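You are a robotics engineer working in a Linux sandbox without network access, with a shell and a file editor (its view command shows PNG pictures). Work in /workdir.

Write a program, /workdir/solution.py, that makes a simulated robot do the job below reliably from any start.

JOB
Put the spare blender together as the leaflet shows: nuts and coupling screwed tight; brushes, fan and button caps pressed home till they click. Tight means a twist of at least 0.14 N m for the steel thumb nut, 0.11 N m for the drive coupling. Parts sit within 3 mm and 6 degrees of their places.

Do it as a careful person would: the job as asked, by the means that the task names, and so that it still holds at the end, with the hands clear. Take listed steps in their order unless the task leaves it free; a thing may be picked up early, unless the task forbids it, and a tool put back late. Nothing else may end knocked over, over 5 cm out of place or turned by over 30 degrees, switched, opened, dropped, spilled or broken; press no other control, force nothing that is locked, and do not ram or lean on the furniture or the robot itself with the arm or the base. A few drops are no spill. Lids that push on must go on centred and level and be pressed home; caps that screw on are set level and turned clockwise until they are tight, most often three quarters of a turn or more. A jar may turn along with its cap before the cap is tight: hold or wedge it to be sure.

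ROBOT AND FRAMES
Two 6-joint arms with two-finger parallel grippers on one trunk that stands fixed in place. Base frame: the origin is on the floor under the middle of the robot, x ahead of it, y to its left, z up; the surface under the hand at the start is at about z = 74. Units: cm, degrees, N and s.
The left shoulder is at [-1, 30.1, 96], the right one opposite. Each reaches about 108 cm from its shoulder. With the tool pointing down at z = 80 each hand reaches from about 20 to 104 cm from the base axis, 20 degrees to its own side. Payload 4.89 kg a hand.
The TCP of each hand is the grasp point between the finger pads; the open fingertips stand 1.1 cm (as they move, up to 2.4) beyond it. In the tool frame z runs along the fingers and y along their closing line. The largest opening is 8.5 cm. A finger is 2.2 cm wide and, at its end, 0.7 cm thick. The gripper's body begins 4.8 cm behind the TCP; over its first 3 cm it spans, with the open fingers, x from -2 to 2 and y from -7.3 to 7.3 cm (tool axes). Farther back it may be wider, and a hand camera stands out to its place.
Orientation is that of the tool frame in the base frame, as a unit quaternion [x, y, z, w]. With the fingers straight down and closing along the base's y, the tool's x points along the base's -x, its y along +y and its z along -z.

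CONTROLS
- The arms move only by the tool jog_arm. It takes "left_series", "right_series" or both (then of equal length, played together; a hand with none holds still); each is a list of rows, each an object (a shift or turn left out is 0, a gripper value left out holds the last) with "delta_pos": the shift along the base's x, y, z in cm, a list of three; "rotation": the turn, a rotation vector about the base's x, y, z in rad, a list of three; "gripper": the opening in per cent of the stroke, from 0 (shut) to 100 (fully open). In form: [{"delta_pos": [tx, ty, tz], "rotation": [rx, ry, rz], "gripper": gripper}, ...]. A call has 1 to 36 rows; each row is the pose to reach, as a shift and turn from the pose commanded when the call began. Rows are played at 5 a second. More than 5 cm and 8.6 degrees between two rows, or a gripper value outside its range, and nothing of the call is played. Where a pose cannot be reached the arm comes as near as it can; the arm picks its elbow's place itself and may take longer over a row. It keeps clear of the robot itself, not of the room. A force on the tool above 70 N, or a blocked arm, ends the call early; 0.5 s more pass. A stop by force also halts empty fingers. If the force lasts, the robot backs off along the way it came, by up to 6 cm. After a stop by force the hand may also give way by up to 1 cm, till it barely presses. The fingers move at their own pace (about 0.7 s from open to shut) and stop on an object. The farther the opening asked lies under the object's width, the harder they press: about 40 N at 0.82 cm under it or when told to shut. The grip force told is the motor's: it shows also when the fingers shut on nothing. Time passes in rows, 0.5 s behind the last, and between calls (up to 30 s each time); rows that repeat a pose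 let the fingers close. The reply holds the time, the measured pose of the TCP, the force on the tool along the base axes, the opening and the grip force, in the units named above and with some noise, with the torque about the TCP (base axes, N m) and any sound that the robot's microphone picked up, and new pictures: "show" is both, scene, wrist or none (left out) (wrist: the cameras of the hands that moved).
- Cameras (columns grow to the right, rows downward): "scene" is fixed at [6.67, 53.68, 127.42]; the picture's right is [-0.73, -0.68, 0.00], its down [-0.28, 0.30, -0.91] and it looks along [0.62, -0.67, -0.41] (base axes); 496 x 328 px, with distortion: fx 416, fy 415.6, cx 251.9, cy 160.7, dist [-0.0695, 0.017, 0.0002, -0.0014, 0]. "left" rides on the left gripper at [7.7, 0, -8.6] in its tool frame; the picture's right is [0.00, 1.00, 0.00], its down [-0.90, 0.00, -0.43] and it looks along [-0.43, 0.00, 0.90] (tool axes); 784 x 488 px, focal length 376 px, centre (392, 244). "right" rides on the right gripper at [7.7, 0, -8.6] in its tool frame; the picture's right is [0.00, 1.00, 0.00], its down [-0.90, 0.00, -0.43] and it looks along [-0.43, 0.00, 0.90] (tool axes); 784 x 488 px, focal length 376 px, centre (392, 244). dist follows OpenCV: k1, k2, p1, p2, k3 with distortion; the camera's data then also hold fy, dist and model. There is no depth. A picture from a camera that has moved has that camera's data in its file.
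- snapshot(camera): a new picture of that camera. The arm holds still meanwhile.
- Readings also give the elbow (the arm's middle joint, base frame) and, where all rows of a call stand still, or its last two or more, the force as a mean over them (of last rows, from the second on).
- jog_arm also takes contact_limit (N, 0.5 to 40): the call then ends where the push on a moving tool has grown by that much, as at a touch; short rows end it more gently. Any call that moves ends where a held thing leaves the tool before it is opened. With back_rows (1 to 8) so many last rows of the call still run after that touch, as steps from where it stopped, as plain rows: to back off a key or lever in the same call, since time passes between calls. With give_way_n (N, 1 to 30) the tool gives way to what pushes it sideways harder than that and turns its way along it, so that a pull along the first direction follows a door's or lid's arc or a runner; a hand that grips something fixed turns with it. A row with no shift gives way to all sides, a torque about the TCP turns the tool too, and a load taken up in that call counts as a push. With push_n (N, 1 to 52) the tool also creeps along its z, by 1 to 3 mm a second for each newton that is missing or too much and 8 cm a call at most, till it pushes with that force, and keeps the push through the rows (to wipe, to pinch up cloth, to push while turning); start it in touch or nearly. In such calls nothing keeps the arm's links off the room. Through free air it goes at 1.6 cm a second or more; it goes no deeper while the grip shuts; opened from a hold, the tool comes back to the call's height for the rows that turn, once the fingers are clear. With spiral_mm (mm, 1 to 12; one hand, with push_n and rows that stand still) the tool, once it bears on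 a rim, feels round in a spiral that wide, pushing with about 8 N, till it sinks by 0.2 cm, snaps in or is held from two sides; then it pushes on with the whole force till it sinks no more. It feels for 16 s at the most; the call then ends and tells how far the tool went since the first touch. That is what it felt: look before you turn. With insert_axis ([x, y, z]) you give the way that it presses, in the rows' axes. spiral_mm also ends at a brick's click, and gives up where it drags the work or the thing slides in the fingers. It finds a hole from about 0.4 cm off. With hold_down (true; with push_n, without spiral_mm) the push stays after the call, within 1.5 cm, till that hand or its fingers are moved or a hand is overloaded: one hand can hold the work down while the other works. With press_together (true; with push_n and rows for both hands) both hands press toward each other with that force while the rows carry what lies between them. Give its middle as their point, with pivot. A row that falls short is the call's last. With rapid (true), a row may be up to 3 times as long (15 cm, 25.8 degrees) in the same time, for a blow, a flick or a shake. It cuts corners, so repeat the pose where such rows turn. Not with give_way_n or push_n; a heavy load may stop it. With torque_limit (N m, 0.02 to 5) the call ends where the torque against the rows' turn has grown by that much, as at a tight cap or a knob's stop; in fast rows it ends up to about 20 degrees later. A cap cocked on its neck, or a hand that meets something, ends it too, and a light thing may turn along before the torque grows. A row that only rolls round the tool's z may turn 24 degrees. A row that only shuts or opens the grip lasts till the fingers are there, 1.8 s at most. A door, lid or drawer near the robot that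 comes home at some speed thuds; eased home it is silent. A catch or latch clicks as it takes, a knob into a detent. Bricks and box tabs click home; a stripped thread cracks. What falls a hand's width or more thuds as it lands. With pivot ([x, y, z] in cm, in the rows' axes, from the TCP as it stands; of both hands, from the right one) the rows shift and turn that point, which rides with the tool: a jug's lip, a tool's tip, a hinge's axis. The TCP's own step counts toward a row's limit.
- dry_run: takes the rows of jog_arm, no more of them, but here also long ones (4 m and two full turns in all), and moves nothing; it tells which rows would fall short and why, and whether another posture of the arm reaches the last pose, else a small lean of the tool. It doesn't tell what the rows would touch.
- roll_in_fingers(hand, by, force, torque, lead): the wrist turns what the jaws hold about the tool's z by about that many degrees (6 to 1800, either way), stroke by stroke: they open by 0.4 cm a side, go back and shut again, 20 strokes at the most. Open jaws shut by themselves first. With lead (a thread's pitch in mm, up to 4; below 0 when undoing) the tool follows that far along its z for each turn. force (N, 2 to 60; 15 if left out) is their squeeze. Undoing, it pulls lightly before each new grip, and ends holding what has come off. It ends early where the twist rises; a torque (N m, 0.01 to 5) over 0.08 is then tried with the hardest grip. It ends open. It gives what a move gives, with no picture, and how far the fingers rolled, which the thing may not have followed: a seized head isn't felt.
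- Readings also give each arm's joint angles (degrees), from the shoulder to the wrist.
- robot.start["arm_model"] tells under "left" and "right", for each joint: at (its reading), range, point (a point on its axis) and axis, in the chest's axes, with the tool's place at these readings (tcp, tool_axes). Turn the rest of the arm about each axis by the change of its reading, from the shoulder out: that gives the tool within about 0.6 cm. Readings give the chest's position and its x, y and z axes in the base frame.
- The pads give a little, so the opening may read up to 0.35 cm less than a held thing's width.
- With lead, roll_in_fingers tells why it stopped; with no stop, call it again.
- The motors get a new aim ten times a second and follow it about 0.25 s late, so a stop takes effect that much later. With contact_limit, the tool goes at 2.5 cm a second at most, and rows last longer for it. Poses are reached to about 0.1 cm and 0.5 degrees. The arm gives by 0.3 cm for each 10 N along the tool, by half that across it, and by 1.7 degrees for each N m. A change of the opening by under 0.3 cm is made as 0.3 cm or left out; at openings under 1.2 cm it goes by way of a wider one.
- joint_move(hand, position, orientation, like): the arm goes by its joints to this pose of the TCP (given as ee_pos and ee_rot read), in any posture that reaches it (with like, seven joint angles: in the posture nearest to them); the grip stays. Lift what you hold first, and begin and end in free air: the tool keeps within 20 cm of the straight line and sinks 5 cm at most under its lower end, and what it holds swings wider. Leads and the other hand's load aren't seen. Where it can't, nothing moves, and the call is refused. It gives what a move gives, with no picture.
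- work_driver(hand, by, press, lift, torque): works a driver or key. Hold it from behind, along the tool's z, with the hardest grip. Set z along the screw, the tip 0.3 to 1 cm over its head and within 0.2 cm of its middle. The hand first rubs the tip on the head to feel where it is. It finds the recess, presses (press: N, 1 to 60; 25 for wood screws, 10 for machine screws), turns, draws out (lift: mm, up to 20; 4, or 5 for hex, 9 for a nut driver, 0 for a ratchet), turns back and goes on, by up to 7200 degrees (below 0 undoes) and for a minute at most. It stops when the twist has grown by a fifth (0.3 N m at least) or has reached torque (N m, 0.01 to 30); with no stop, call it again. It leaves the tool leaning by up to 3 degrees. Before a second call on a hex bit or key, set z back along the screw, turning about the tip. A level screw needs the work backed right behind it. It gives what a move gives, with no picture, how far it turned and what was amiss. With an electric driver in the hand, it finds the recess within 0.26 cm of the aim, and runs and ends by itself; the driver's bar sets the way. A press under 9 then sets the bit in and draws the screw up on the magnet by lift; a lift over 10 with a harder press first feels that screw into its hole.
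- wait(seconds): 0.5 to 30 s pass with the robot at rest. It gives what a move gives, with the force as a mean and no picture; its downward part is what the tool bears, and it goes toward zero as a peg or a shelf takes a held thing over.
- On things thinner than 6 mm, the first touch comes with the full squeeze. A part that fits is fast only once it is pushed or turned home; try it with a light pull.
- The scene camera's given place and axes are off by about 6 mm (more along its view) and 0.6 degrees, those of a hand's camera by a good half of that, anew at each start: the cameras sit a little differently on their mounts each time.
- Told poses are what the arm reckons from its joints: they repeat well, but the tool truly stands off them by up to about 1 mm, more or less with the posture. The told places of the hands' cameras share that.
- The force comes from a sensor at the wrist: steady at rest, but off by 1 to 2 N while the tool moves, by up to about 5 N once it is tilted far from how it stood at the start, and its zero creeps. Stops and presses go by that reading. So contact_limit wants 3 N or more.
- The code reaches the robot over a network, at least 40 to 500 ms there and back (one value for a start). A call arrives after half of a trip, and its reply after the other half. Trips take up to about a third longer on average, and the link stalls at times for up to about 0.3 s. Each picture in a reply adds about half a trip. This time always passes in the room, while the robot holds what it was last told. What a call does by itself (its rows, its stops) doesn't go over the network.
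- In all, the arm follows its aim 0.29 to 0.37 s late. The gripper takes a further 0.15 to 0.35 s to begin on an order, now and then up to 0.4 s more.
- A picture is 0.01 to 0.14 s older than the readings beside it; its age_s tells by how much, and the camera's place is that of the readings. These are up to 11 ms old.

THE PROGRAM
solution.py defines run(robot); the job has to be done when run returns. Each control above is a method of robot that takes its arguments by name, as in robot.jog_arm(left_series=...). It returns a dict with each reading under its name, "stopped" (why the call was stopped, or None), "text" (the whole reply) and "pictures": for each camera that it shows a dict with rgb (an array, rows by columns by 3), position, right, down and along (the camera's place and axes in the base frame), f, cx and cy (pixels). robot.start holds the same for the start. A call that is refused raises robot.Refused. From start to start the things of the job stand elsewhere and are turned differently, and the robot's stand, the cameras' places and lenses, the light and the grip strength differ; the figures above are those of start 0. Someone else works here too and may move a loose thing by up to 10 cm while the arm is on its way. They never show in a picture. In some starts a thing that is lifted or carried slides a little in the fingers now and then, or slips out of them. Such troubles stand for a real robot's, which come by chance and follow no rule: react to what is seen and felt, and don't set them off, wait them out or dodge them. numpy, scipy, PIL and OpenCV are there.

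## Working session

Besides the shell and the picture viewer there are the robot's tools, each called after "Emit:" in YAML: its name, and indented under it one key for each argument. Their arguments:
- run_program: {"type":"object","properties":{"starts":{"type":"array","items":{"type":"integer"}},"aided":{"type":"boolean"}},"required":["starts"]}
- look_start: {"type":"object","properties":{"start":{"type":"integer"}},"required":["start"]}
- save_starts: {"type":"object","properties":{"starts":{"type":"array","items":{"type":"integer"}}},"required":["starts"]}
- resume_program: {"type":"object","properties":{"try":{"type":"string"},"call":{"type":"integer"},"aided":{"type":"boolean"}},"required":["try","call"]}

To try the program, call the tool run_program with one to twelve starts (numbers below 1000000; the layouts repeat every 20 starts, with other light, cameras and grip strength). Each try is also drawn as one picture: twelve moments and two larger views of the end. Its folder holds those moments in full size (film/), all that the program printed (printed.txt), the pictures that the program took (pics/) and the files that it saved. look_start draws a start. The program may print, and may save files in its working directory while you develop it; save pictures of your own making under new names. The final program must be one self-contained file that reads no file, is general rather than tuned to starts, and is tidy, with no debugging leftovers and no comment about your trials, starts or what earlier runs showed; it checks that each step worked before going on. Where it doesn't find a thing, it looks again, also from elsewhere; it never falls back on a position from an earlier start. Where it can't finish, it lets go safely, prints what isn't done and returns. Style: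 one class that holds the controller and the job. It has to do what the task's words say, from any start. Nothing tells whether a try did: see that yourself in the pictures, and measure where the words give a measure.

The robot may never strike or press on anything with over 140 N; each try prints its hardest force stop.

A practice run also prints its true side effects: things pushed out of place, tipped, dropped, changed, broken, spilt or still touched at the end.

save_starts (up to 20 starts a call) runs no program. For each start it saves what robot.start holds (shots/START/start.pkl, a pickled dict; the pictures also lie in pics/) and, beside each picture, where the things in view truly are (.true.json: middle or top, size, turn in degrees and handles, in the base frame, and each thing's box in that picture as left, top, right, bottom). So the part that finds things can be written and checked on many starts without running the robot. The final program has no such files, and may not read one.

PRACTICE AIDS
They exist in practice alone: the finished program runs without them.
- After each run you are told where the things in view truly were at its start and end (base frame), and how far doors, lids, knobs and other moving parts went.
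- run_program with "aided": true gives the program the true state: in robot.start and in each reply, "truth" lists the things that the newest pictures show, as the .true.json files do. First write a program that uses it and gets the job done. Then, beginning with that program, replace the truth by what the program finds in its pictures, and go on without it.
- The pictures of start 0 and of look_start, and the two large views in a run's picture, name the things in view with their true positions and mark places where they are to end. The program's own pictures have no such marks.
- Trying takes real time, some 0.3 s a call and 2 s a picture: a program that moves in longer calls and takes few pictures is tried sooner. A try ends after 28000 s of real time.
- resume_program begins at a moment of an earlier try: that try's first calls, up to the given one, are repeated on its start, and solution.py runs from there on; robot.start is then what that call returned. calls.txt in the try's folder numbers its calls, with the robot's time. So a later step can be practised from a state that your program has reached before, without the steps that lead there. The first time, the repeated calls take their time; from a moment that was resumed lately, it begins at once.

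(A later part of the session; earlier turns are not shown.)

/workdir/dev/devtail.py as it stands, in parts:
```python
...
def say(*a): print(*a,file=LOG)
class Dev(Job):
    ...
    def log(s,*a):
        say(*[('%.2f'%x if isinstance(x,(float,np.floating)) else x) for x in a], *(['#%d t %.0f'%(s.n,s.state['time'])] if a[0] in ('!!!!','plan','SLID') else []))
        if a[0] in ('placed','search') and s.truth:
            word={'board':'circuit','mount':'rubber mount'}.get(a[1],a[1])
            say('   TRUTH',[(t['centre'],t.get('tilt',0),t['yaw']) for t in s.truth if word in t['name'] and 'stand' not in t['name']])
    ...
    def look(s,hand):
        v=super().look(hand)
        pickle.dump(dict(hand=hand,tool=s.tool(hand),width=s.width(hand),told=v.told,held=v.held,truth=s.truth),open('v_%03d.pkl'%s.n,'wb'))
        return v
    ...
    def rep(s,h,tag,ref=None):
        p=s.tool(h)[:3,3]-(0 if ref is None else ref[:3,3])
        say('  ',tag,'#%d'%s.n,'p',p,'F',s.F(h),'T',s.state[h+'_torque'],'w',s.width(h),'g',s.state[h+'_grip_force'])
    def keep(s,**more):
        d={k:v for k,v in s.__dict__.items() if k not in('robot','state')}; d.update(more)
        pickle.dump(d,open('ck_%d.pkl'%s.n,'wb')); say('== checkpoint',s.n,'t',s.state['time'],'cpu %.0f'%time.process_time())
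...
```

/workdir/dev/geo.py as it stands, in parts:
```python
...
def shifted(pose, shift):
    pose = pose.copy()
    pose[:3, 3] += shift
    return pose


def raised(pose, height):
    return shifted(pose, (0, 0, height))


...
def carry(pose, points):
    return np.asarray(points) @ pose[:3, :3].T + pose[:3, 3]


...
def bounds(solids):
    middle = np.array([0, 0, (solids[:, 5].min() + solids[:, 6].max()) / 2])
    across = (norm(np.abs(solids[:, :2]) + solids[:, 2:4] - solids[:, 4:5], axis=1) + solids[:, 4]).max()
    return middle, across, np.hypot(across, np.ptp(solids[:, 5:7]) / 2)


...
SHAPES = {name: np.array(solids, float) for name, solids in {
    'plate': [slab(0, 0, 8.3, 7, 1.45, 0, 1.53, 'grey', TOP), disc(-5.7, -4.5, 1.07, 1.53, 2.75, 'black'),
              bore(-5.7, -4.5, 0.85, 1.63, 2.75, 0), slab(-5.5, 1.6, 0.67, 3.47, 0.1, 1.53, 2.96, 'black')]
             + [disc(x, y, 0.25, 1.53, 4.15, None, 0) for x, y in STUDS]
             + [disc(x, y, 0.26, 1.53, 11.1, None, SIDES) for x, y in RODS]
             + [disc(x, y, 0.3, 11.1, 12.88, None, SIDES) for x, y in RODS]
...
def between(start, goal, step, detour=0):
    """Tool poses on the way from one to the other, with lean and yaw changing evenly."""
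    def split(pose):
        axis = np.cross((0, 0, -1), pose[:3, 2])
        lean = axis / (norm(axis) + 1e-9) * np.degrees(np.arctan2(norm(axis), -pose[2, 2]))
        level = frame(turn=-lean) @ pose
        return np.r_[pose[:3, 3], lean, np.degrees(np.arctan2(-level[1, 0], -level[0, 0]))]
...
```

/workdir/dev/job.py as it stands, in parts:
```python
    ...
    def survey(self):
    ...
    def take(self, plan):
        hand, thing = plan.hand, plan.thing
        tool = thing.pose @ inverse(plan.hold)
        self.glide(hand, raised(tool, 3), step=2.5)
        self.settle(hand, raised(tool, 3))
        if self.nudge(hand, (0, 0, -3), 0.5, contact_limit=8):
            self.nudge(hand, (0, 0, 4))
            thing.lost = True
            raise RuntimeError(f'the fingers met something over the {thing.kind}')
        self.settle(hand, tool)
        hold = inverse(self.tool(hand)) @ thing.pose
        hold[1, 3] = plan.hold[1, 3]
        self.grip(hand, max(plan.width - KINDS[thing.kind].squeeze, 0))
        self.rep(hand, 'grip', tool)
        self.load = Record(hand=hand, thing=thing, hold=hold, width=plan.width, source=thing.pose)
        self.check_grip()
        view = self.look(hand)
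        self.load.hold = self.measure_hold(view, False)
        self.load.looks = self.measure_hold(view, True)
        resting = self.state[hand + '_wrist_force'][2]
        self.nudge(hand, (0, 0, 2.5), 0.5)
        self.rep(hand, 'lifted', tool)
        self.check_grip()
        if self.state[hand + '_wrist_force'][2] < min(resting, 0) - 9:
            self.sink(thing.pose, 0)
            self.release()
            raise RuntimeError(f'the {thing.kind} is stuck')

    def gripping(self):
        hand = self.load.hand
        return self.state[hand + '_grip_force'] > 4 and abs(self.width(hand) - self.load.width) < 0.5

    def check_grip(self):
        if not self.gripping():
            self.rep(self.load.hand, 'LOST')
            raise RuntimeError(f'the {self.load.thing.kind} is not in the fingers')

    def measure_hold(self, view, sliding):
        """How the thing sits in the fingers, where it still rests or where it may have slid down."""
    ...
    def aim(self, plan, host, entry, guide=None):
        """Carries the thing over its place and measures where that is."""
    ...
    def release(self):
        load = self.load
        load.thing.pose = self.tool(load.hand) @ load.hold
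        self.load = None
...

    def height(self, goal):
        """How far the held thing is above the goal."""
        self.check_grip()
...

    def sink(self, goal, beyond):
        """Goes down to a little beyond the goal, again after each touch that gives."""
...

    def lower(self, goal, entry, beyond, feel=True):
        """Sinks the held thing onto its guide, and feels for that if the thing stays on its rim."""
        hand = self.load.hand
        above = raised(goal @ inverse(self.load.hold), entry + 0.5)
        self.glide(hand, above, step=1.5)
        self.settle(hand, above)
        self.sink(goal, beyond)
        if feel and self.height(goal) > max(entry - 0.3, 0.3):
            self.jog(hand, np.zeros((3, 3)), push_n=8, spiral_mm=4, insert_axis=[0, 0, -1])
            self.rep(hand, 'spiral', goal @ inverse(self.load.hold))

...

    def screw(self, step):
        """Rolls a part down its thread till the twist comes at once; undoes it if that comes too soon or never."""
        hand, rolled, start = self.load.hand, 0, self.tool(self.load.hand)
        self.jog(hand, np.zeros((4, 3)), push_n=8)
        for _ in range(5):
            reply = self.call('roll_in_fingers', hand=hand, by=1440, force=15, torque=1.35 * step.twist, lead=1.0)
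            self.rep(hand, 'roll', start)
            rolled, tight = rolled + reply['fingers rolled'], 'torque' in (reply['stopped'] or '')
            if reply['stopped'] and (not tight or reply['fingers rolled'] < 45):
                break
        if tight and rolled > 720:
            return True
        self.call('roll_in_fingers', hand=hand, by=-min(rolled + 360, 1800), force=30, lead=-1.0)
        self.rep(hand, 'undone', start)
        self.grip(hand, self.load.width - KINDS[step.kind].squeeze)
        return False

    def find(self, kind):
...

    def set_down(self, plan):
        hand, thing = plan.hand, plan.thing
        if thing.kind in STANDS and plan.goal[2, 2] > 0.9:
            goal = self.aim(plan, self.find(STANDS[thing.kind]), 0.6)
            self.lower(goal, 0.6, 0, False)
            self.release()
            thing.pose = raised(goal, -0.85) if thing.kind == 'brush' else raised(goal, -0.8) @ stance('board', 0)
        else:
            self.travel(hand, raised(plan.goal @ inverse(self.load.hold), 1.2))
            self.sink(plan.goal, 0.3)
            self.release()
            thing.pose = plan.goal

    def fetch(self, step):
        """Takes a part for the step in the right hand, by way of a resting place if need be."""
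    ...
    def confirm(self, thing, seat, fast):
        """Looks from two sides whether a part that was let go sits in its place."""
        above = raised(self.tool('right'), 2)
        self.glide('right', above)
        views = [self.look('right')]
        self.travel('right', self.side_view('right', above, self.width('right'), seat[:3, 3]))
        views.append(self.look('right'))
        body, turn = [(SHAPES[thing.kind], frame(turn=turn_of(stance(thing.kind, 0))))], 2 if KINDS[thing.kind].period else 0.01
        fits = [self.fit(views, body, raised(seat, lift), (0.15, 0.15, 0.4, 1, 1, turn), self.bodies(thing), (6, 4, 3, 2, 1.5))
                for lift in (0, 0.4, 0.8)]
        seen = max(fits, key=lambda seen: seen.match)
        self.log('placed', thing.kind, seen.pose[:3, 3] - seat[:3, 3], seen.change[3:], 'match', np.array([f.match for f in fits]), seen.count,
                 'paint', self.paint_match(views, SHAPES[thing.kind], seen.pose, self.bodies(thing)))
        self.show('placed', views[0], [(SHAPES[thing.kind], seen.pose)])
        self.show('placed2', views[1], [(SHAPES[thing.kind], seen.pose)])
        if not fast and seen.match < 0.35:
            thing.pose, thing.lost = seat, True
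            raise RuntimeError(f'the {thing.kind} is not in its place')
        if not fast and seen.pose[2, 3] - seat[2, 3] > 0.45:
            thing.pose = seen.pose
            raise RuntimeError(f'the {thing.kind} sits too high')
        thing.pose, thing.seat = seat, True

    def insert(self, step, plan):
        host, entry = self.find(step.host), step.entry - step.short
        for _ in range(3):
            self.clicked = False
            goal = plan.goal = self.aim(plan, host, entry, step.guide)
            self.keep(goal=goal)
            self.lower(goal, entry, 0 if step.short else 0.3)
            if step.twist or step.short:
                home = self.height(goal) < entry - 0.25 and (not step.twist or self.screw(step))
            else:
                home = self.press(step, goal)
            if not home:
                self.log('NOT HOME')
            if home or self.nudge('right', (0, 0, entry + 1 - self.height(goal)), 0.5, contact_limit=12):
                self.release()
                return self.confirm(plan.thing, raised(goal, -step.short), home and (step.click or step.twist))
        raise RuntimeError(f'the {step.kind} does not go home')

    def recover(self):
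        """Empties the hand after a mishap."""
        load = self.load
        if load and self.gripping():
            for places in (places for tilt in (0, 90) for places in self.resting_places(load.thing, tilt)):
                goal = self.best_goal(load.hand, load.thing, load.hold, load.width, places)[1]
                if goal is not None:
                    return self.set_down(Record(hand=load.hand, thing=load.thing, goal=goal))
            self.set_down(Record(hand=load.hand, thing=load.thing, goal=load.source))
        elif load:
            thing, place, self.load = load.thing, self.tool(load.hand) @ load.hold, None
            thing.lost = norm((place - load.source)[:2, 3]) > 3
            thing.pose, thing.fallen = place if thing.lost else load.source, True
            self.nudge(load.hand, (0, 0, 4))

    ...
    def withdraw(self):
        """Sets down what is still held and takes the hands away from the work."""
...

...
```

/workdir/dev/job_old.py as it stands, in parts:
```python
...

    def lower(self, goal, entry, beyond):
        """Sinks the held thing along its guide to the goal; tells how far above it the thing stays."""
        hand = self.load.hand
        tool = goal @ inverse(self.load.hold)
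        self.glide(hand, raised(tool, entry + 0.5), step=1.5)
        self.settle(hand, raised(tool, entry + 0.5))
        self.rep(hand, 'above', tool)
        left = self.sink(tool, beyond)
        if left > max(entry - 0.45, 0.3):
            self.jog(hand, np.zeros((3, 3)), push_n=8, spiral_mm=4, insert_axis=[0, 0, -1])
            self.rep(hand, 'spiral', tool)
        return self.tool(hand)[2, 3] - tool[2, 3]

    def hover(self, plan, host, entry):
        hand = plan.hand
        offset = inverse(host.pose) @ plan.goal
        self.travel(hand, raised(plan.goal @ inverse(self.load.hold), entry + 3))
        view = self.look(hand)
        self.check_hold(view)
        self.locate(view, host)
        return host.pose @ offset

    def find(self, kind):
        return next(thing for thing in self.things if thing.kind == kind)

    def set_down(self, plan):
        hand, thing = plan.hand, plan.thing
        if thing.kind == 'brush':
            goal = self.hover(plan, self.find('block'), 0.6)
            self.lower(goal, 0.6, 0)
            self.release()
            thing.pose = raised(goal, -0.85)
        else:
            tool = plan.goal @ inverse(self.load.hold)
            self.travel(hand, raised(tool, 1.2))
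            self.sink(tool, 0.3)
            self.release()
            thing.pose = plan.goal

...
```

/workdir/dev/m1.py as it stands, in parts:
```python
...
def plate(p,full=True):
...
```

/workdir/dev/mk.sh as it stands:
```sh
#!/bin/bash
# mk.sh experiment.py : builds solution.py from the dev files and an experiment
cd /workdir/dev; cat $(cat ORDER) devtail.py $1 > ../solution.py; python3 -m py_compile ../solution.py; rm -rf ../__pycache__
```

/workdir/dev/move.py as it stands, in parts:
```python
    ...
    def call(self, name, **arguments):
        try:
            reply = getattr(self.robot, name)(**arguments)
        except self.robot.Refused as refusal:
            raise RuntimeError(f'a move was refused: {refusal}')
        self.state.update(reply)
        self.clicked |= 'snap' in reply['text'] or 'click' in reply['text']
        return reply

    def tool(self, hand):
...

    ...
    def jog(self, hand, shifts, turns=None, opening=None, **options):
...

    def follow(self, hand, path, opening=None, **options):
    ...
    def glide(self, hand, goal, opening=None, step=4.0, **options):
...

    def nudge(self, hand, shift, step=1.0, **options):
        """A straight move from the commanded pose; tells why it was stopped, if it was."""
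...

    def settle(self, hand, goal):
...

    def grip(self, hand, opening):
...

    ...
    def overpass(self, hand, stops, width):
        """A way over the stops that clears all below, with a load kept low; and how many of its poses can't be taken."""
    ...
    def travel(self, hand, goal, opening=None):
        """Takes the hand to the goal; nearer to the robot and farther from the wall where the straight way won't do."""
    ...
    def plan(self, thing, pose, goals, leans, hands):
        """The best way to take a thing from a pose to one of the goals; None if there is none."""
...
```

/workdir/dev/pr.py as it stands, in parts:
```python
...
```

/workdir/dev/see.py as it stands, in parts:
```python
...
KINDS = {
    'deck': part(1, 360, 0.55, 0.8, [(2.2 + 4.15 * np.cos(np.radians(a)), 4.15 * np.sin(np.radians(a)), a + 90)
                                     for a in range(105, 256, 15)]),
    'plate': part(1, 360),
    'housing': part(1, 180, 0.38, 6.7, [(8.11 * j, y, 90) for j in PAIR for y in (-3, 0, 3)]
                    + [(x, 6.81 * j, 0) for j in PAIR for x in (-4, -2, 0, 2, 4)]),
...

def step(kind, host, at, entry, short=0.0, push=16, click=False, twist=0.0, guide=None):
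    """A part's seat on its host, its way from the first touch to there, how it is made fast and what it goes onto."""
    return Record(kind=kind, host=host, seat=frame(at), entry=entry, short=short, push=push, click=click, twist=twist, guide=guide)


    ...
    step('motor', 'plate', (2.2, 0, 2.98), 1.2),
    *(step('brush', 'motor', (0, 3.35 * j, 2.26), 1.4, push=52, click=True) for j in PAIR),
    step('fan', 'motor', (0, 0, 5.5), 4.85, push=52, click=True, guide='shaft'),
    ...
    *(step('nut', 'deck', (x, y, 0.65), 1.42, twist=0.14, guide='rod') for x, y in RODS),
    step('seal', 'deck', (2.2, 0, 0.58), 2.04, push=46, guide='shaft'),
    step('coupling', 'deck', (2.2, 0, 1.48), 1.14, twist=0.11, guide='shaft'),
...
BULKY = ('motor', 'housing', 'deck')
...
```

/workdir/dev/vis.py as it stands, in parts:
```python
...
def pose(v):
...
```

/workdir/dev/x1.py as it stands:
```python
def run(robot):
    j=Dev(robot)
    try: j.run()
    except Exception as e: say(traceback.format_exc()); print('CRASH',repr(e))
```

View /workdir/view/m.jpg

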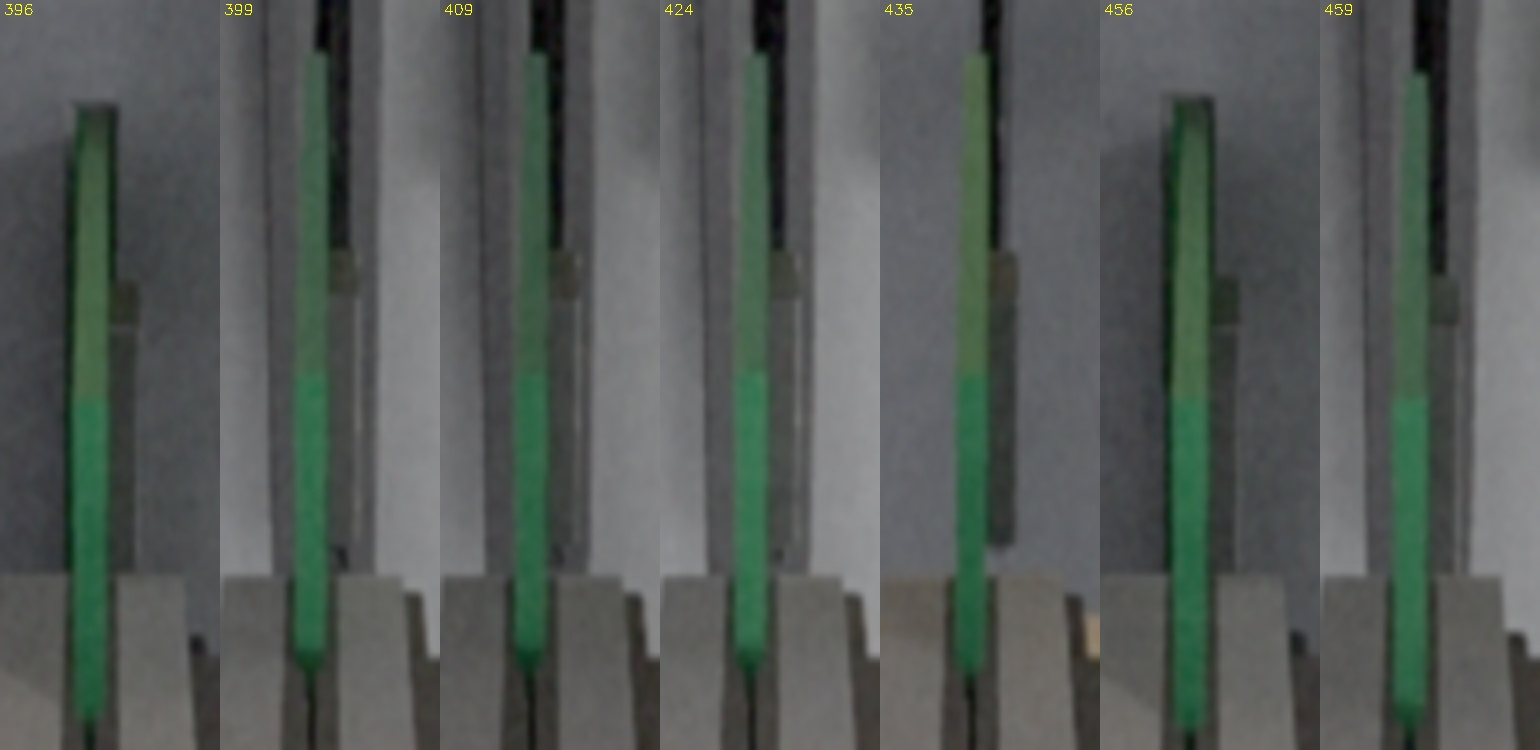

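```bash
cd /workdir; python3 - <<'EOF'
import glob,re,collections,numpy as np
D=collections.defaultdict(list)
for d in sorted(glob.glob('runs/02[01]_*')):
    for l in open(d+'/log.txt'):
        if l.startswith('####'): k=l.split()[3]
        m=re.match(r'\s+(grip|lifted) #\d+ p \[(.*?)\] F \[(.*?)\]',l)
        if m:
            F=float(m.group(3).split()[2])
            if m.group(1)=='grip': g=F
            else: D[k].append((g,F))
for k,v in D.items():
    v=np.array(v); print(k,len(v),'grip',v[:,0].min(),v[:,0].max(),'lifted',v[:,1].min(),v[:,1].max(),'diff',(v[:,1]-np.minimum(v[:,0],0)).min().round(1))
EOF
grep -h 'placed' runs/021_*/log.txt | awk '{k=$2; gsub(/[][]/," "); n=NF; print k,$5,$(n-5),$(n-4),$(n-3),$n}' | python3 -c "
import sys,collections,numpy as np
D=collections.defaultdict(list)
for l in sys.stdin:
    a=l.split(); D[a[0]].append([float(a[1]),max(map(float,a[2:5])),float(a[5])])
for k,v in D.items(): v=np.array(v); print(k,'z',v[:,0].min(),v[:,0].max(),'match',v[:,1].min(),'paint',v[:,2].min())
"
```

```text
mount 48 grip -0.8 1.0 lifted -1.2 0.7 diff -1.2
motor 13 grip -0.3 6.6 lifted -5.3 -0.1 diff -5.3
brush 47 grip -1.2 2.3 lifted -2.2 0.8 diff -1.4
fan 9 grip -1.2 2.7 lifted -1.6 -0.1 diff -1.3
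capacitor 10 grip -1.1 2.5 lifted -1.5 0.3 diff -1.0
board 10 grip -0.9 1.1 lifted -1.7 0.0 diff -1.3
housing 9 grip -0.9 3.8 lifted -3.0 -1.3 diff -3.0
deck 16 grip -0.7 2.9 lifted -3.2 0.0 diff -3.2
nut 25 grip -0.6 2.5 lifted -1.7 1.8 diff -1.7
seal 9 grip -2.0 0.9 lifted -2.0 0.5 diff -1.4
coupling 12 grip -0.8 1.0 lifted -1.7 0.7 diff -1.6
green 12 grip -1.4 1.3 lifted -1.8 0.9 diff -1.1
blue 12 grip -1.1 2.1 lifted -2.4 1.4 diff -1.3
yellow 11 grip -1.4 1.3 lifted -1.8 1.0 diff -1.4
red 16 grip -1.2 2.3 lifted -2.6 1.4 diff -1.4
mount z -0.07 0.17 match 0.68 paint 0.43
motor z -0.09 0.01 match 0.61 paint 0.63
brush z -0.08 0.12 match 0.71 paint 0.67
fan z -0.03 0.15 match 0.44 paint 0.63
capacitor z -0.29 -0.18 match 0.77 paint 0.62
board z 0.03 0.13 match 0.78 paint 0.54
housing z -0.09 0.04 match 0.8 paint 0.39
deck z -0.08 0.03 match 0.82 paint 0.62
nut z -0.11 0.03 match 0.66 paint 0.61
seal z -0.01 0.18 match 0.77 paint 0.56
coupling z 0.03 0.2 match 0.4 paint 0.63
green z -0.13 0.13 match 0.87 paint 0.78
blue z -0.12 0.04 match 0.82 paint 0.7
yellow z -0.16 0.03 match 0.85 paint 0.65
red z -0.12 0.11 match 0.89 paint 0.75
```

```bash
cd /workdir/dev; python3 - <<'EOF'
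p='job.py'; s=open(p).read()
old=s[s.index("    def lower(self, goal"):s.index("    def screw(self, step):")]
new='''    def lower(self, goal, entry, beyond):
        above = raised(goal @ inverse(self.load.hold), entry + 0.5)
        self.glide(self.load.hand, above, step=1.5)
        self.settle(self.load.hand, above)
        self.sink(goal, beyond)

    def feel(self, step, goal):
        """Finds the way in for a part that has stayed on a rim: by a push, or else in a spiral."""
        for options in ({'push_n': 16 if step.kind == 'seal' else 8}, {'push_n': 8, 'spiral_mm': 4, 'insert_axis': [0, 0, -1]}):
            if self.height(goal) > step.entry - step.short - 0.3:
                self.jog('right', np.zeros((3, 3)), **options)
                self.rep('right', 'spiral' if len(options) > 1 else 'push 0', goal @ inverse(self.load.hold))

    def press(self, forces, goal):
        """Pushes harder and harder, till something clicks."""
        for force in forces:
            self.jog('right', np.zeros((4, 3)), push_n=force)
            self.rep('right', 'push %d' % force, goal)
            if self.clicked:
                break
        self.nudge('right', (0, 0, 0.033 * force))

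    def tamp(self, step, goal):
        """Presses a part home with the fingertips on its top, where it can't slide in them."""
        self.grip('right', 1.2 if step.guide else 0)
        self.nudge('right', (0, 0, -2.6), 0.25, contact_limit=5)
        self.press((16, 26, 36, 46, 52) if step.click else (16, 32, 46), raised(goal, SHAPES[step.kind][:, 6].max() + 2.43))
        self.nudge('right', (0, 0, 3))

'''
s=s.replace(old,new)
old=s[s.index("    def insert(self, step, plan):"):s.index("    def recover(self):")]
new='''    def enter(self, step, goal):
        """Takes the held part down onto or into its guide; tells whether it got there."""
        entry = step.entry - step.short
        self.lower(goal, entry, 0 if step.short else 0.3)
        self.feel(step, goal)
        if not step.short and not step.twist:
            self.press((8, 16) if step.tight or self.height(goal) > 0.15 else (8,), goal @ inverse(self.load.hold))
        return self.height(goal) < (0.5 if step.kind in BULKY else entry - 0.27)

    def insert(self, step, plan):
        thing, self.clicked = plan.thing, False
        for _ in range(2):
            goal = plan.goal = self.aim(plan, self.find(step.host), step.entry - step.short, step.guide)
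            self.keep(goal=goal)
            if self.enter(step, goal) and (not step.twist or self.screw(step)):
                break
            self.log('NOT HOME')
            self.lift(step.entry + 1 - self.height(goal))
        else:
            raise RuntimeError(f'the {step.kind} does not go in')
        self.release()
        if step.tight and not self.clicked:
            self.tamp(step, goal)
        self.confirm(thing, raised(goal, -step.short), self.clicked or step.twist)
        if step.click and not self.clicked:
            raise RuntimeError(f'the {step.kind} has not clicked')
        thing.seat = True

'''
s=s.replace(old,new)
s=s.replace("        thing.pose, thing.seat = seat, True\n","        thing.pose = seat\n")
s=s.replace("self.lower(goal, 0.6, 0, False)","self.lower(goal, 0.6, 0)")
old=s[s.index("        self.grip(hand, max(plan.width - KINDS[thing.kind].squeeze, 0))"):s.index("    def gripping(self):")]
new='''        unloaded = self.state[hand + '_wrist_force'][2]
        self.grip(hand, max(plan.width - KINDS[thing.kind].squeeze, 0))
        self.rep(hand, 'grip', tool)
        self.load = Record(hand=hand, thing=thing, hold=hold, width=plan.width, source=thing.pose, unloaded=unloaded)
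        self.check_grip()
        view = self.look(hand)
        self.load.hold = self.measure_hold(view, False)
        self.load.looks = self.measure_hold(view, True)
        self.lift(2.5)

    def lift(self, height):
        """Draws the held thing up; lets it go where it was if more than its own weight comes along."""
        load, start = self.load, self.tool(self.load.hand)
        self.nudge(load.hand, (0, 0, height), 0.5)
        self.rep(load.hand, 'lifted', start)
        self.check_grip()
        weight = min(load.unloaded, 0) - self.state[load.hand + '_wrist_force'][2]
        if weight > (9 if load.thing.kind in BULKY else 3.8):
            self.sink(start @ load.hold, 0)
            self.release()
            raise RuntimeError(f'the {load.thing.kind} is stuck')

'''
s=s.replace(old,new)
open(p,'w').write(s)
p='see.py'; s=open(p).read()
s=s.replace("short=0.0, push=16, click=False,","short=0.0, tight=False, click=False,").replace("short=short, push=push, click=click,","short=short, tight=tight or click, click=click,")
s=s.replace("push=52, click=True","click=True").replace("push=46, guide","tight=True, guide")
open(p,'w').write(s)
EOF
grep -n 'step(' see.py; ./mk.sh x1.py
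```

```text
29:def step(kind, host, at, entry, short=0.0, tight=False, click=False, twist=0.0, guide=None):
35:    *(step('mount', 'plate', (x, y, 1.53), 2.62, short=0.8) for x, y in STUDS),
36:    step('motor', 'plate', (2.2, 0, 2.98), 1.2),
37:    *(step('brush', 'motor', (0, 3.35 * j, 2.26), 1.4, click=True) for j in PAIR),
38:    step('fan', 'motor', (0, 0, 5.5), 4.85, click=True, guide='shaft'),
39:    step('capacitor', 'plate', (-5.7, -4.5, 1.6), 1.15),
40:    step('board', 'plate', (-5.5, 1.6, 1.7), 1.25),
41:    step('housing', 'plate', (0, 0, 1.6), 11.6),
42:    step('deck', 'plate', (0, 0, 10.73), 2.6),
43:    *(step('nut', 'deck', (x, y, 0.65), 1.42, twist=0.14, guide='rod') for x, y in RODS),
44:    step('seal', 'deck', (2.2, 0, 0.58), 2.04, tight=True, guide='shaft'),
45:    step('coupling', 'deck', (2.2, 0, 1.48), 1.14, twist=0.11, guide='shaft'),
46:    *(step(colour, 'deck', (x, y, 0.75), 0.6, click=True) for colour, (x, y) in BUTTONS.items()),
```

```bash
cd /workdir/dev; python3 - <<'EOF'
p='move.py'; s=open(p).read()
s=s.replace("""        self.clicked |= 'snap' in reply['text'] or 'click' in reply['text']
""","""        heard = ' '.join(line for line in reply['text'].splitlines() if line.startswith('heard'))
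        self.clicked |= 'snap' in heard or 'click' in heard
""")
open(p,'w').write(s)
EOF
cat > x6.py <<'EOF'
def run(robot):
    j=Dev(robot); j.survey(); j.keep()
    S=int(os.getcwd().split('start')[-1]); rng=np.random.default_rng(S)
    for kind in rng.permutation(['mount','brush','fan','capacitor','nut','seal','coupling','green','red']):
        kind=str(kind); st=step(kind,'plate',(2.2,0,6),1); say('#### step 0',kind); j.keep()
        try:
            plan=j.fetch(st); t=plan.thing
            start=j.tool('right'); j.travel('right',raised(start,rng.choice([0,3,7])))
            start=j.tool('right'); way=j.plate.pose[:3,3]-start[:3,3]; way[2]=0; way*=min(6,max(norm(way)-17,1))/norm(way)
            path,_=j.overpass('right',[start,shifted(start,way)],plan.width+1)
            j.follow('right',between(start,path[0],2)+path[:1]*2)
            j.jog('right',[0*way,0*way,way*.33,way*.66,way],opening=plan.width+1)
            j.grip('right',max(plan.width-1,0))
            say('NOTE dropped',kind,'from',(j.tool('right')@j.load.hold)[:3,3])
            for attempt in range(5):
                try:
                    j.recover(); plan=j.fetch(st); break
                except RuntimeError as e: j.log('!!!!',e)
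            else: raise RuntimeError('gave up')
            say('NOTE OK',kind,'same' if plan.thing is t else 'other',plan.thing.pose[:3,3]); j.look('right')
            word={'mount':'rubber mount'}.get(kind,kind)
            say('NOTE TRUTH held',[(x['centre'],x.get('tilt',0)) for x in j.truth if word in x['name']],'est',carry(j.tool('right')@j.load.hold,bounds(SHAPES[kind])[0]))
            j.recover()
        except Exception as e:
            say('NOTE FAIL',kind,repr(e)); say(traceback.format_exc()); j.keep()
            j.things=[x for x in j.things if not x.lost]
            try: j.recover()
            except Exception: j.load=None
    j.withdraw()
EOF
./mk.sh x6.py
```

```text
(no output)
```

Emit:
run_program:
  starts: [33,34,35,36,37,38]
  aided: true

```text
start 33: the program ran to its end; ended at 1076 s after 620 calls; force stops 0; side effects: none; picture: runs/022_start33/film.png
truly, at the start (base frame, cm): rubber mount middle [49.0, -7.9, 74.7], turned -134.0 degrees; rubber mount middle [63.3, -1.8, 74.7], turned 72.0 degrees; rubber mount middle [78.5, -7.1, 74.7], turned -37.0 degrees; rubber mount middle [76.7, -0.9, 74.7], turned -107.0 degrees; blender motor middle [84.0, -30.9, 79.2], turned 8.0 degrees; circuit board middle [83.8, -6.0, 77.0], turned -80.0 degrees; capacitor middle [71.8, 10.3, 75.6], turned 159.0 degrees; blender housing middle [85.2, 15.4, 78.6], turned -97.0 degrees; blender deck middle [79.0, -44.8, 75.1], turned -84.0 degrees; shaft seal middle [72.5, 19.0, 74.4], turned 66.0 degrees; carbon brush middle [54.0, -6.3, 74.7], turned 125.0 degrees; carbon brush middle [80.9, 1.5, 74.7], turned 135.0 degrees; cooling fan middle [83.2, -19.7, 74.7], turned -75.0 degrees; steel thumb nut middle [61.3, -29.0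, 75.0], turned -129.0 degrees; steel thumb nut middle [61.0, -51.1, 75.0], turned -132.0 degrees; drive coupling middle [52.9, -30.0, 75.0], turned -95.0 degrees
truly, at the end (base frame, cm): rubber mount middle [47.3, -9.5, 74.7], turned -134.0 degrees; rubber mount middle [63.3, -1.8, 74.7], turned 72.0 degrees; rubber mount middle [78.5, -7.1, 74.7], turned -37.0 degrees; rubber mount middle [76.7, -0.9, 74.7], turned -107.0 degrees; blender motor middle [84.0, -30.9, 79.2], turned 8.0 degrees; circuit board middle [83.8, -6.0, 77.0], turned -80.0 degrees; capacitor middle [69.2, 10.5, 75.6], turned 155.0 degrees; blender housing middle [85.2, 15.4, 78.6], turned -97.0 degrees; blender deck middle [79.0, -44.8, 75.1], turned -84.0 degrees; shaft seal middle [73.2, 24.3, 74.4], turned 171.0 degrees; carbon brush middle [65.2, -0.6, 74.7], turned 170.0 degrees; carbon brush middle [68.7, -2.9, 76.0], turned -125.0 degrees; cooling fan middle [86.2, -18.5, 74.7], turned -66.0 degrees; steel thumb nut middle [60.6, -31.5, 75.0], turned 91.0 degrees; steel thumb nut middle [61.0, -51.1, 75.0], turned -132.0 degrees; drive coupling middle [53.0, -26.5, 75.0], turned -125.0 degrees

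start 34: the program ran to its end; ended at 922 s after 514 calls; force stops 0; side effects: none; picture: runs/022_start34/film.png
truly, at the start (base frame, cm): rubber mount middle [56.1, 11.3, 74.7], turned -105.0 degrees; rubber mount middle [34.2, -22.0, 74.7], turned 157.0 degrees; rubber mount middle [40.0, -13.2, 74.7], turned -12.0 degrees; rubber mount middle [59.9, 9.4, 74.7], turned 93.0 degrees; blender motor middle [50.8, -37.8, 79.1], turned 92.0 degrees; circuit board middle [76.3, -14.4, 77.0], turned -79.0 degrees; capacitor middle [73.4, 17.0, 75.6], turned 124.0 degrees; blender housing middle [71.8, 4.4, 78.6], turned 11.0 degrees; blender deck middle [70.5, -53.5, 75.1], turned 90.0 degrees; shaft seal middle [58.0, 4.7, 74.4], turned -77.0 degrees; carbon brush middle [45.9, -0.7, 74.7], turned 77.0 degrees; carbon brush middle [53.8, -6.7, 74.7], turned -53.0 degrees; cooling fan middle [61.0, -37.0, 74.7], turned -30.0 degrees; steel thumb nut middle [71.1, -17.2, 75.0], turned 92.0 degrees; steel thumb nut middle [55.8, -51.1, 75.0], turned 147.0 degrees; drive coupling middle [75.6, -33.1, 75.0], turned 5.0 degrees
truly, at the end (base frame, cm): rubber mount middle [56.1, 11.3, 74.7], turned -105.0 degrees; rubber mount middle [39.8, -7.7, 74.7], turned -154.0 degrees; rubber mount middle [41.5, -15.3, 74.7], turned 83.0 degrees; rubber mount middle [59.9, 9.4, 74.7], turned 93.0 degrees; blender motor middle [50.8, -37.8, 79.1], turned 92.0 degrees; circuit board middle [76.3, -14.4, 77.0], turned -79.0 degrees; capacitor middle [46.6, -9.7, 75.6], turned -112.0 degrees; blender housing middle [71.8, 4.4, 78.6], turned 11.0 degrees; blender deck middle [70.5, -53.5, 75.1], turned 90.0 degrees; shaft seal middle [43.2, -21.8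, 74.4], turned -124.0 degrees; carbon brush middle [58.6, -7.8, 76.0], turned 175.0 degrees; carbon brush middle [53.8, -6.7, 74.7], turned -53.0 degrees; cooling fan middle [63.8, -37.7, 74.7], turned -55.0 degrees; steel thumb nut middle [79.0, -33.6, 75.0], turned 74.0 degrees; steel thumb nut middle [55.8, -51.1, 75.0], turned 147.0 degrees; drive coupling middle [75.4, -26.7, 75.0], turned -18.0 degrees

start 35: the program ran to its end; ended at 896 s after 460 calls; force stops 0; side effects: none; picture: runs/022_start35/film.png
truly, at the start (base frame, cm): rubber mount middle [64.4, 12.0, 74.7], turned -100.0 degrees; rubber mount middle [60.4, 12.3, 74.7], turned -76.0 degrees; rubber mount middle [51.5, -13.4, 74.7], turned -3.0 degrees; rubber mount middle [47.2, 14.7, 74.7], turned 10.0 degrees; blender motor middle [55.6, -31.1, 79.2], turned -122.0 degrees; circuit board middle [82.7, -10.0, 77.0], turned -80.0 degrees; capacitor middle [75.3, -7.7, 75.6], turned 33.0 degrees; blender housing middle [76.9, 16.4, 78.6], turned -82.0 degrees; blender deck middle [76.2, -48.8, 75.1], turned 8.0 degrees; shaft seal middle [51.9, -0.5, 74.4], turned -58.0 degrees; carbon brush middle [43.0, 9.8, 74.7], turned -50.0 degrees; carbon brush middle [63.4, -30.9, 74.7], turned -100.0 degrees; cooling fan middle [71.2, -33.3, 74.7], turned -49.0 degrees; steel thumb nut middle [82.7, -35.2, 75.0], turned 153.0 degrees; steel thumb nut middle [79.6, -29.1, 75.0], turned -70.0 degrees; drive coupling middle [78.3, -22.9, 75.0], turned -23.0 degrees
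truly, at the end (base frame, cm): rubber mount middle [64.4, 12.0, 74.7], turned -100.0 degrees; rubber mount middle [60.4, 12.3, 74.7], turned -76.0 degrees; rubber mount middle [39.9, -21.5, 74.7], turned 5.0 degrees; rubber mount middle [47.2, 14.7, 74.7], turned 10.0 degrees; blender motor middle [55.6, -31.1, 79.2], turned -122.0 degrees; circuit board middle [82.7, -10.0, 77.0], turned -80.0 degrees; capacitor middle [74.6, -2.2, 74.8], turned 35.0 degrees; blender housing middle [76.9, 16.4, 78.6], turned -82.0 degrees; blender deck middle [76.2, -48.8, 75.1], turned 8.0 degrees; shaft seal middle [51.6, -4.6, 74.4], turned -78.0 degrees; carbon brush middle [70.8, -2.7, 74.7], turned 123.0 degrees; carbon brush middle [63.4, -30.9, 74.7], turned -100.0 degrees; cooling fan middle [72.1, -33.5, 74.7], turned 45.0 degrees; steel thumb nut middle [82.7, -35.2, 75.0], turned 153.0 degrees; steel thumb nut middle [79.3, -28.5, 75.0], turned -71.0 degrees; drive coupling middle [83.8, -21.5, 75.0], turned 177.0 degrees

start 36: the program ran to its end; ended at 199 s after 93 calls; force stops 0; side effects: none; picture: runs/022_start36/film.png
truly, at the start (base frame, cm): rubber mount middle [75.3, -8.8, 74.7], turned -169.0 degrees; rubber mount middle [50.7, -12.0, 74.7], turned -1.0 degrees; rubber mount middle [77.8, 4.0, 74.7], turned 54.0 degrees; rubber mount middle [55.4, 0.5, 74.7], turned 59.0 degrees; blender motor middle [76.1, -35.4, 79.2], turned -49.0 degrees; circuit board middle [78.5, -17.0, 77.0], turned -92.0 degrees; capacitor middle [54.1, -5.2, 75.6], turned 106.0 degrees; blender housing middle [79.0, 15.3, 78.6], turned -86.0 degrees; blender deck middle [83.2, -50.6, 75.1], turned 90.0 degrees; shaft seal middle [56.3,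 14.6, 74.4], turned -161.0 degrees; carbon brush middle [45.7, -15.2, 74.7], turned 144.0 degrees; carbon brush middle [79.6, -1.3, 74.7], turned 61.0 degrees; cooling fan middle [63.7, -41.0, 74.7], turned 3.0 degrees; steel thumb nut middle [50.7, -38.5, 75.0], turned -119.0 degrees; steel thumb nut middle [63.2, -27.6, 75.0], turned -175.0 degrees; drive coupling middle [50.6, -48.9, 75.0], turned -10.0 degrees
truly, at the end (base frame, cm): rubber mount middle [75.3, -8.8, 74.7], turned -169.0 degrees; rubber mount middle [50.7, -12.0, 74.7], turned -1.0 degrees; rubber mount middle [55.4, 0.5, 74.7], turned 59.0 degrees; blender motor middle [76.1, -35.4, 79.2], turned -49.0 degrees; circuit board middle [78.5, -17.0, 77.0], turned -92.0 degrees; capacitor middle [54.1, -5.2, 75.6], turned 106.0 degrees; blender housing middle [79.0, 15.3, 78.6], turned -86.0 degrees; blender deck middle [83.2, -50.6, 75.1], turned 90.0 degrees; shaft seal middle [56.3, 14.6, 74.4], turned -161.0 degrees; carbon brush middle [45.7, -15.2, 74.7], turned 144.0 degrees; carbon brush middle [79.6, -1.3, 74.7], turned 61.0 degrees; cooling fan middle [66.1, -47.6, 74.7], turned 4.0 degrees; steel thumb nut middle [50.7, -38.5, 75.0], turned -119.0 degrees; steel thumb nut middle [63.2, -27.6, 75.0], turned -175.0 degrees; drive coupling middle [50.6, -48.9, 75.0], turned -10.0 degrees; green button cap middle [59.7, -47.2, 74.6], turned 27.0 degrees
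While withdrawing: the left hand fell short.

start 37: the program ran to its end; ended at 983 s after 528 calls; force stops 0; side effects: none; picture: runs/022_start37/film.png
truly, at the start (base frame, cm): rubber mount middle [79.6, -5.5, 74.7], turned -4.0 degrees; rubber mount middle [69.7, 23.4, 74.7], turned 148.0 degrees; rubber mount middle [66.7, -2.2, 74.7], turned -37.0 degrees; rubber mount middle [58.0, -35.3, 74.7], turned 79.0 degrees; blender motor middle [89.7, -19.8, 79.1], turned 36.0 degrees; circuit board middle [82.4, 2.8, 77.0], turned -95.0 degrees; capacitor middle [63.3, 9.7, 75.6], turned 51.0 degrees; blender housing middle [98.2, 16.5, 78.6], turned 82.0 degrees; blender deck middle [84.9, -46.5, 75.1], turned -88.0 degrees; shaft seal middle [60.5, 19.2, 74.4], turned 172.0 degrees; carbon brush middle [92.0, -9.8, 74.7], turned 170.0 degrees; carbon brush middle [68.7, 3.2, 74.7], turned -64.0 degrees; cooling fan middle [80.4, -32.8, 74.7], turned -116.0 degrees; steel thumb nut middle [53.7, -18.0, 75.0], turned 72.0 degrees; steel thumb nut middle [69.9, -43.7, 75.0], turned -88.0 degrees; drive coupling middle [65.1, -45.3, 75.0], turned 89.0 degrees
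truly, at the end (base frame, cm): rubber mount middle [79.6, -5.5, 74.7], turned -4.0 degrees; rubber mount middle [69.7, 23.4, 74.7], turned 148.0 degrees; rubber mount middle [64.3, -3.0, 74.7], turned -63.0 degrees; rubber mount middle [58.0, -35.3, 74.7], turned 79.0 degrees; blender motor middle [89.7, -19.8, 79.1], turned 36.0 degrees; circuit board middle [82.4, 2.8, 77.0], turned -95.0 degrees; capacitor middle [63.1, 4.9, 75.6], turned 7.0 degrees; blender housing middle [98.2, 16.5, 78.6], turned 82.0 degrees; blender deck middle [84.9, -46.5, 75.1], turned -88.0 degrees; shaft seal middle [60.8, 13.0, 74.4], turned 178.0 degrees; carbon brush middle [92.0, -9.8, 74.7], turned 170.0 degrees; carbon brush middle [73.7, -2.9, 76.0], turned 171.0 degrees; cooling fan middle [75.2, -32.1, 74.7], turned -93.0 degrees; steel thumb nut middle [53.5, -17.0, 75.0], turned 67.0 degrees; steel thumb nut middle [69.9, -43.7, 75.0], turned -88.0 degrees; drive coupling middle [59.0, -27.0, 75.0], turned 50.0 degrees

start 38: the program ran to its end; ended at 1233 s after 611 calls; force stops 0; side effects: none; picture: runs/022_start38/film.png
truly, at the start (base frame, cm): rubber mount middle [54.5, -1.3, 74.7], turned -52.0 degrees; rubber mount middle [45.7, 0.9, 74.7], turned -123.0 degrees; rubber mount middle [47.4, -14.4, 74.7], turned 180.0 degrees; rubber mount middle [69.0, -6.4, 74.7], turned 147.0 degrees; blender motor middle [72.1, -31.3, 79.1], turned 80.0 degrees; circuit board middle [78.8, -5.9, 77.0], turned -94.0 degrees; capacitor middle [73.6, -6.8, 75.6], turned -59.0 degrees; blender housing middle [81.1, 15.3, 78.6], turned 106.0 degrees; blender deck middle [82.1, -49.4, 75.1], turned -81.0 degrees; shaft seal middle [71.0, 2.8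, 74.4], turned 163.0 degrees; carbon brush middle [83.6, 3.3, 74.7], turned -113.0 degrees; carbon brush middle [39.4, -8.4, 74.7], turned -176.0 degrees; cooling fan middle [80.0, -15.2, 74.7], turned -111.0 degrees; steel thumb nut middle [55.8, -46.7, 75.0], turned -154.0 degrees; steel thumb nut middle [78.7, -22.9, 75.0], turned -130.0 degrees; drive coupling middle [46.4, -21.9, 75.0], turned 133.0 degrees
truly, at the end (base frame, cm): rubber mount middle [54.5, -1.3, 74.7], turned -52.0 degrees; rubber mount middle [43.7, -1.3, 74.7], turned -94.0 degrees; rubber mount middle [47.4, -14.4, 74.7], turned 180.0 degrees; rubber mount middle [69.0, -6.4, 74.7], turned 147.0 degrees; blender motor middle [72.1, -31.3, 79.1], turned 80.0 degrees; circuit board middle [78.8, -5.9, 77.0], turned -94.0 degrees; capacitor middle [71.8, 0.8, 75.6], turned 44.0 degrees; blender housing middle [81.1, 15.3, 78.6], turned 106.0 degrees; blender deck middle [82.1, -49.4, 75.1], turned -81.0 degrees; shaft seal middle [65.3, 11.8, 74.4], turned -146.0 degrees; carbon brush middle [83.6, 3.3, 74.7], turned -113.0 degrees; carbon brush middle [63.6, -2.9, 76.0], turned 165.0 degrees; cooling fan middle [81.7, -16.2, 74.7], turned -110.0 degrees; steel thumb nut middle [51.0, -38.2, 75.0], turned 159.0 degrees; steel thumb nut middle [80.6, -23.1, 75.0], turned -108.0 degrees; drive coupling middle [44.5, -22.2, 75.0], turned 128.0 degrees
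```

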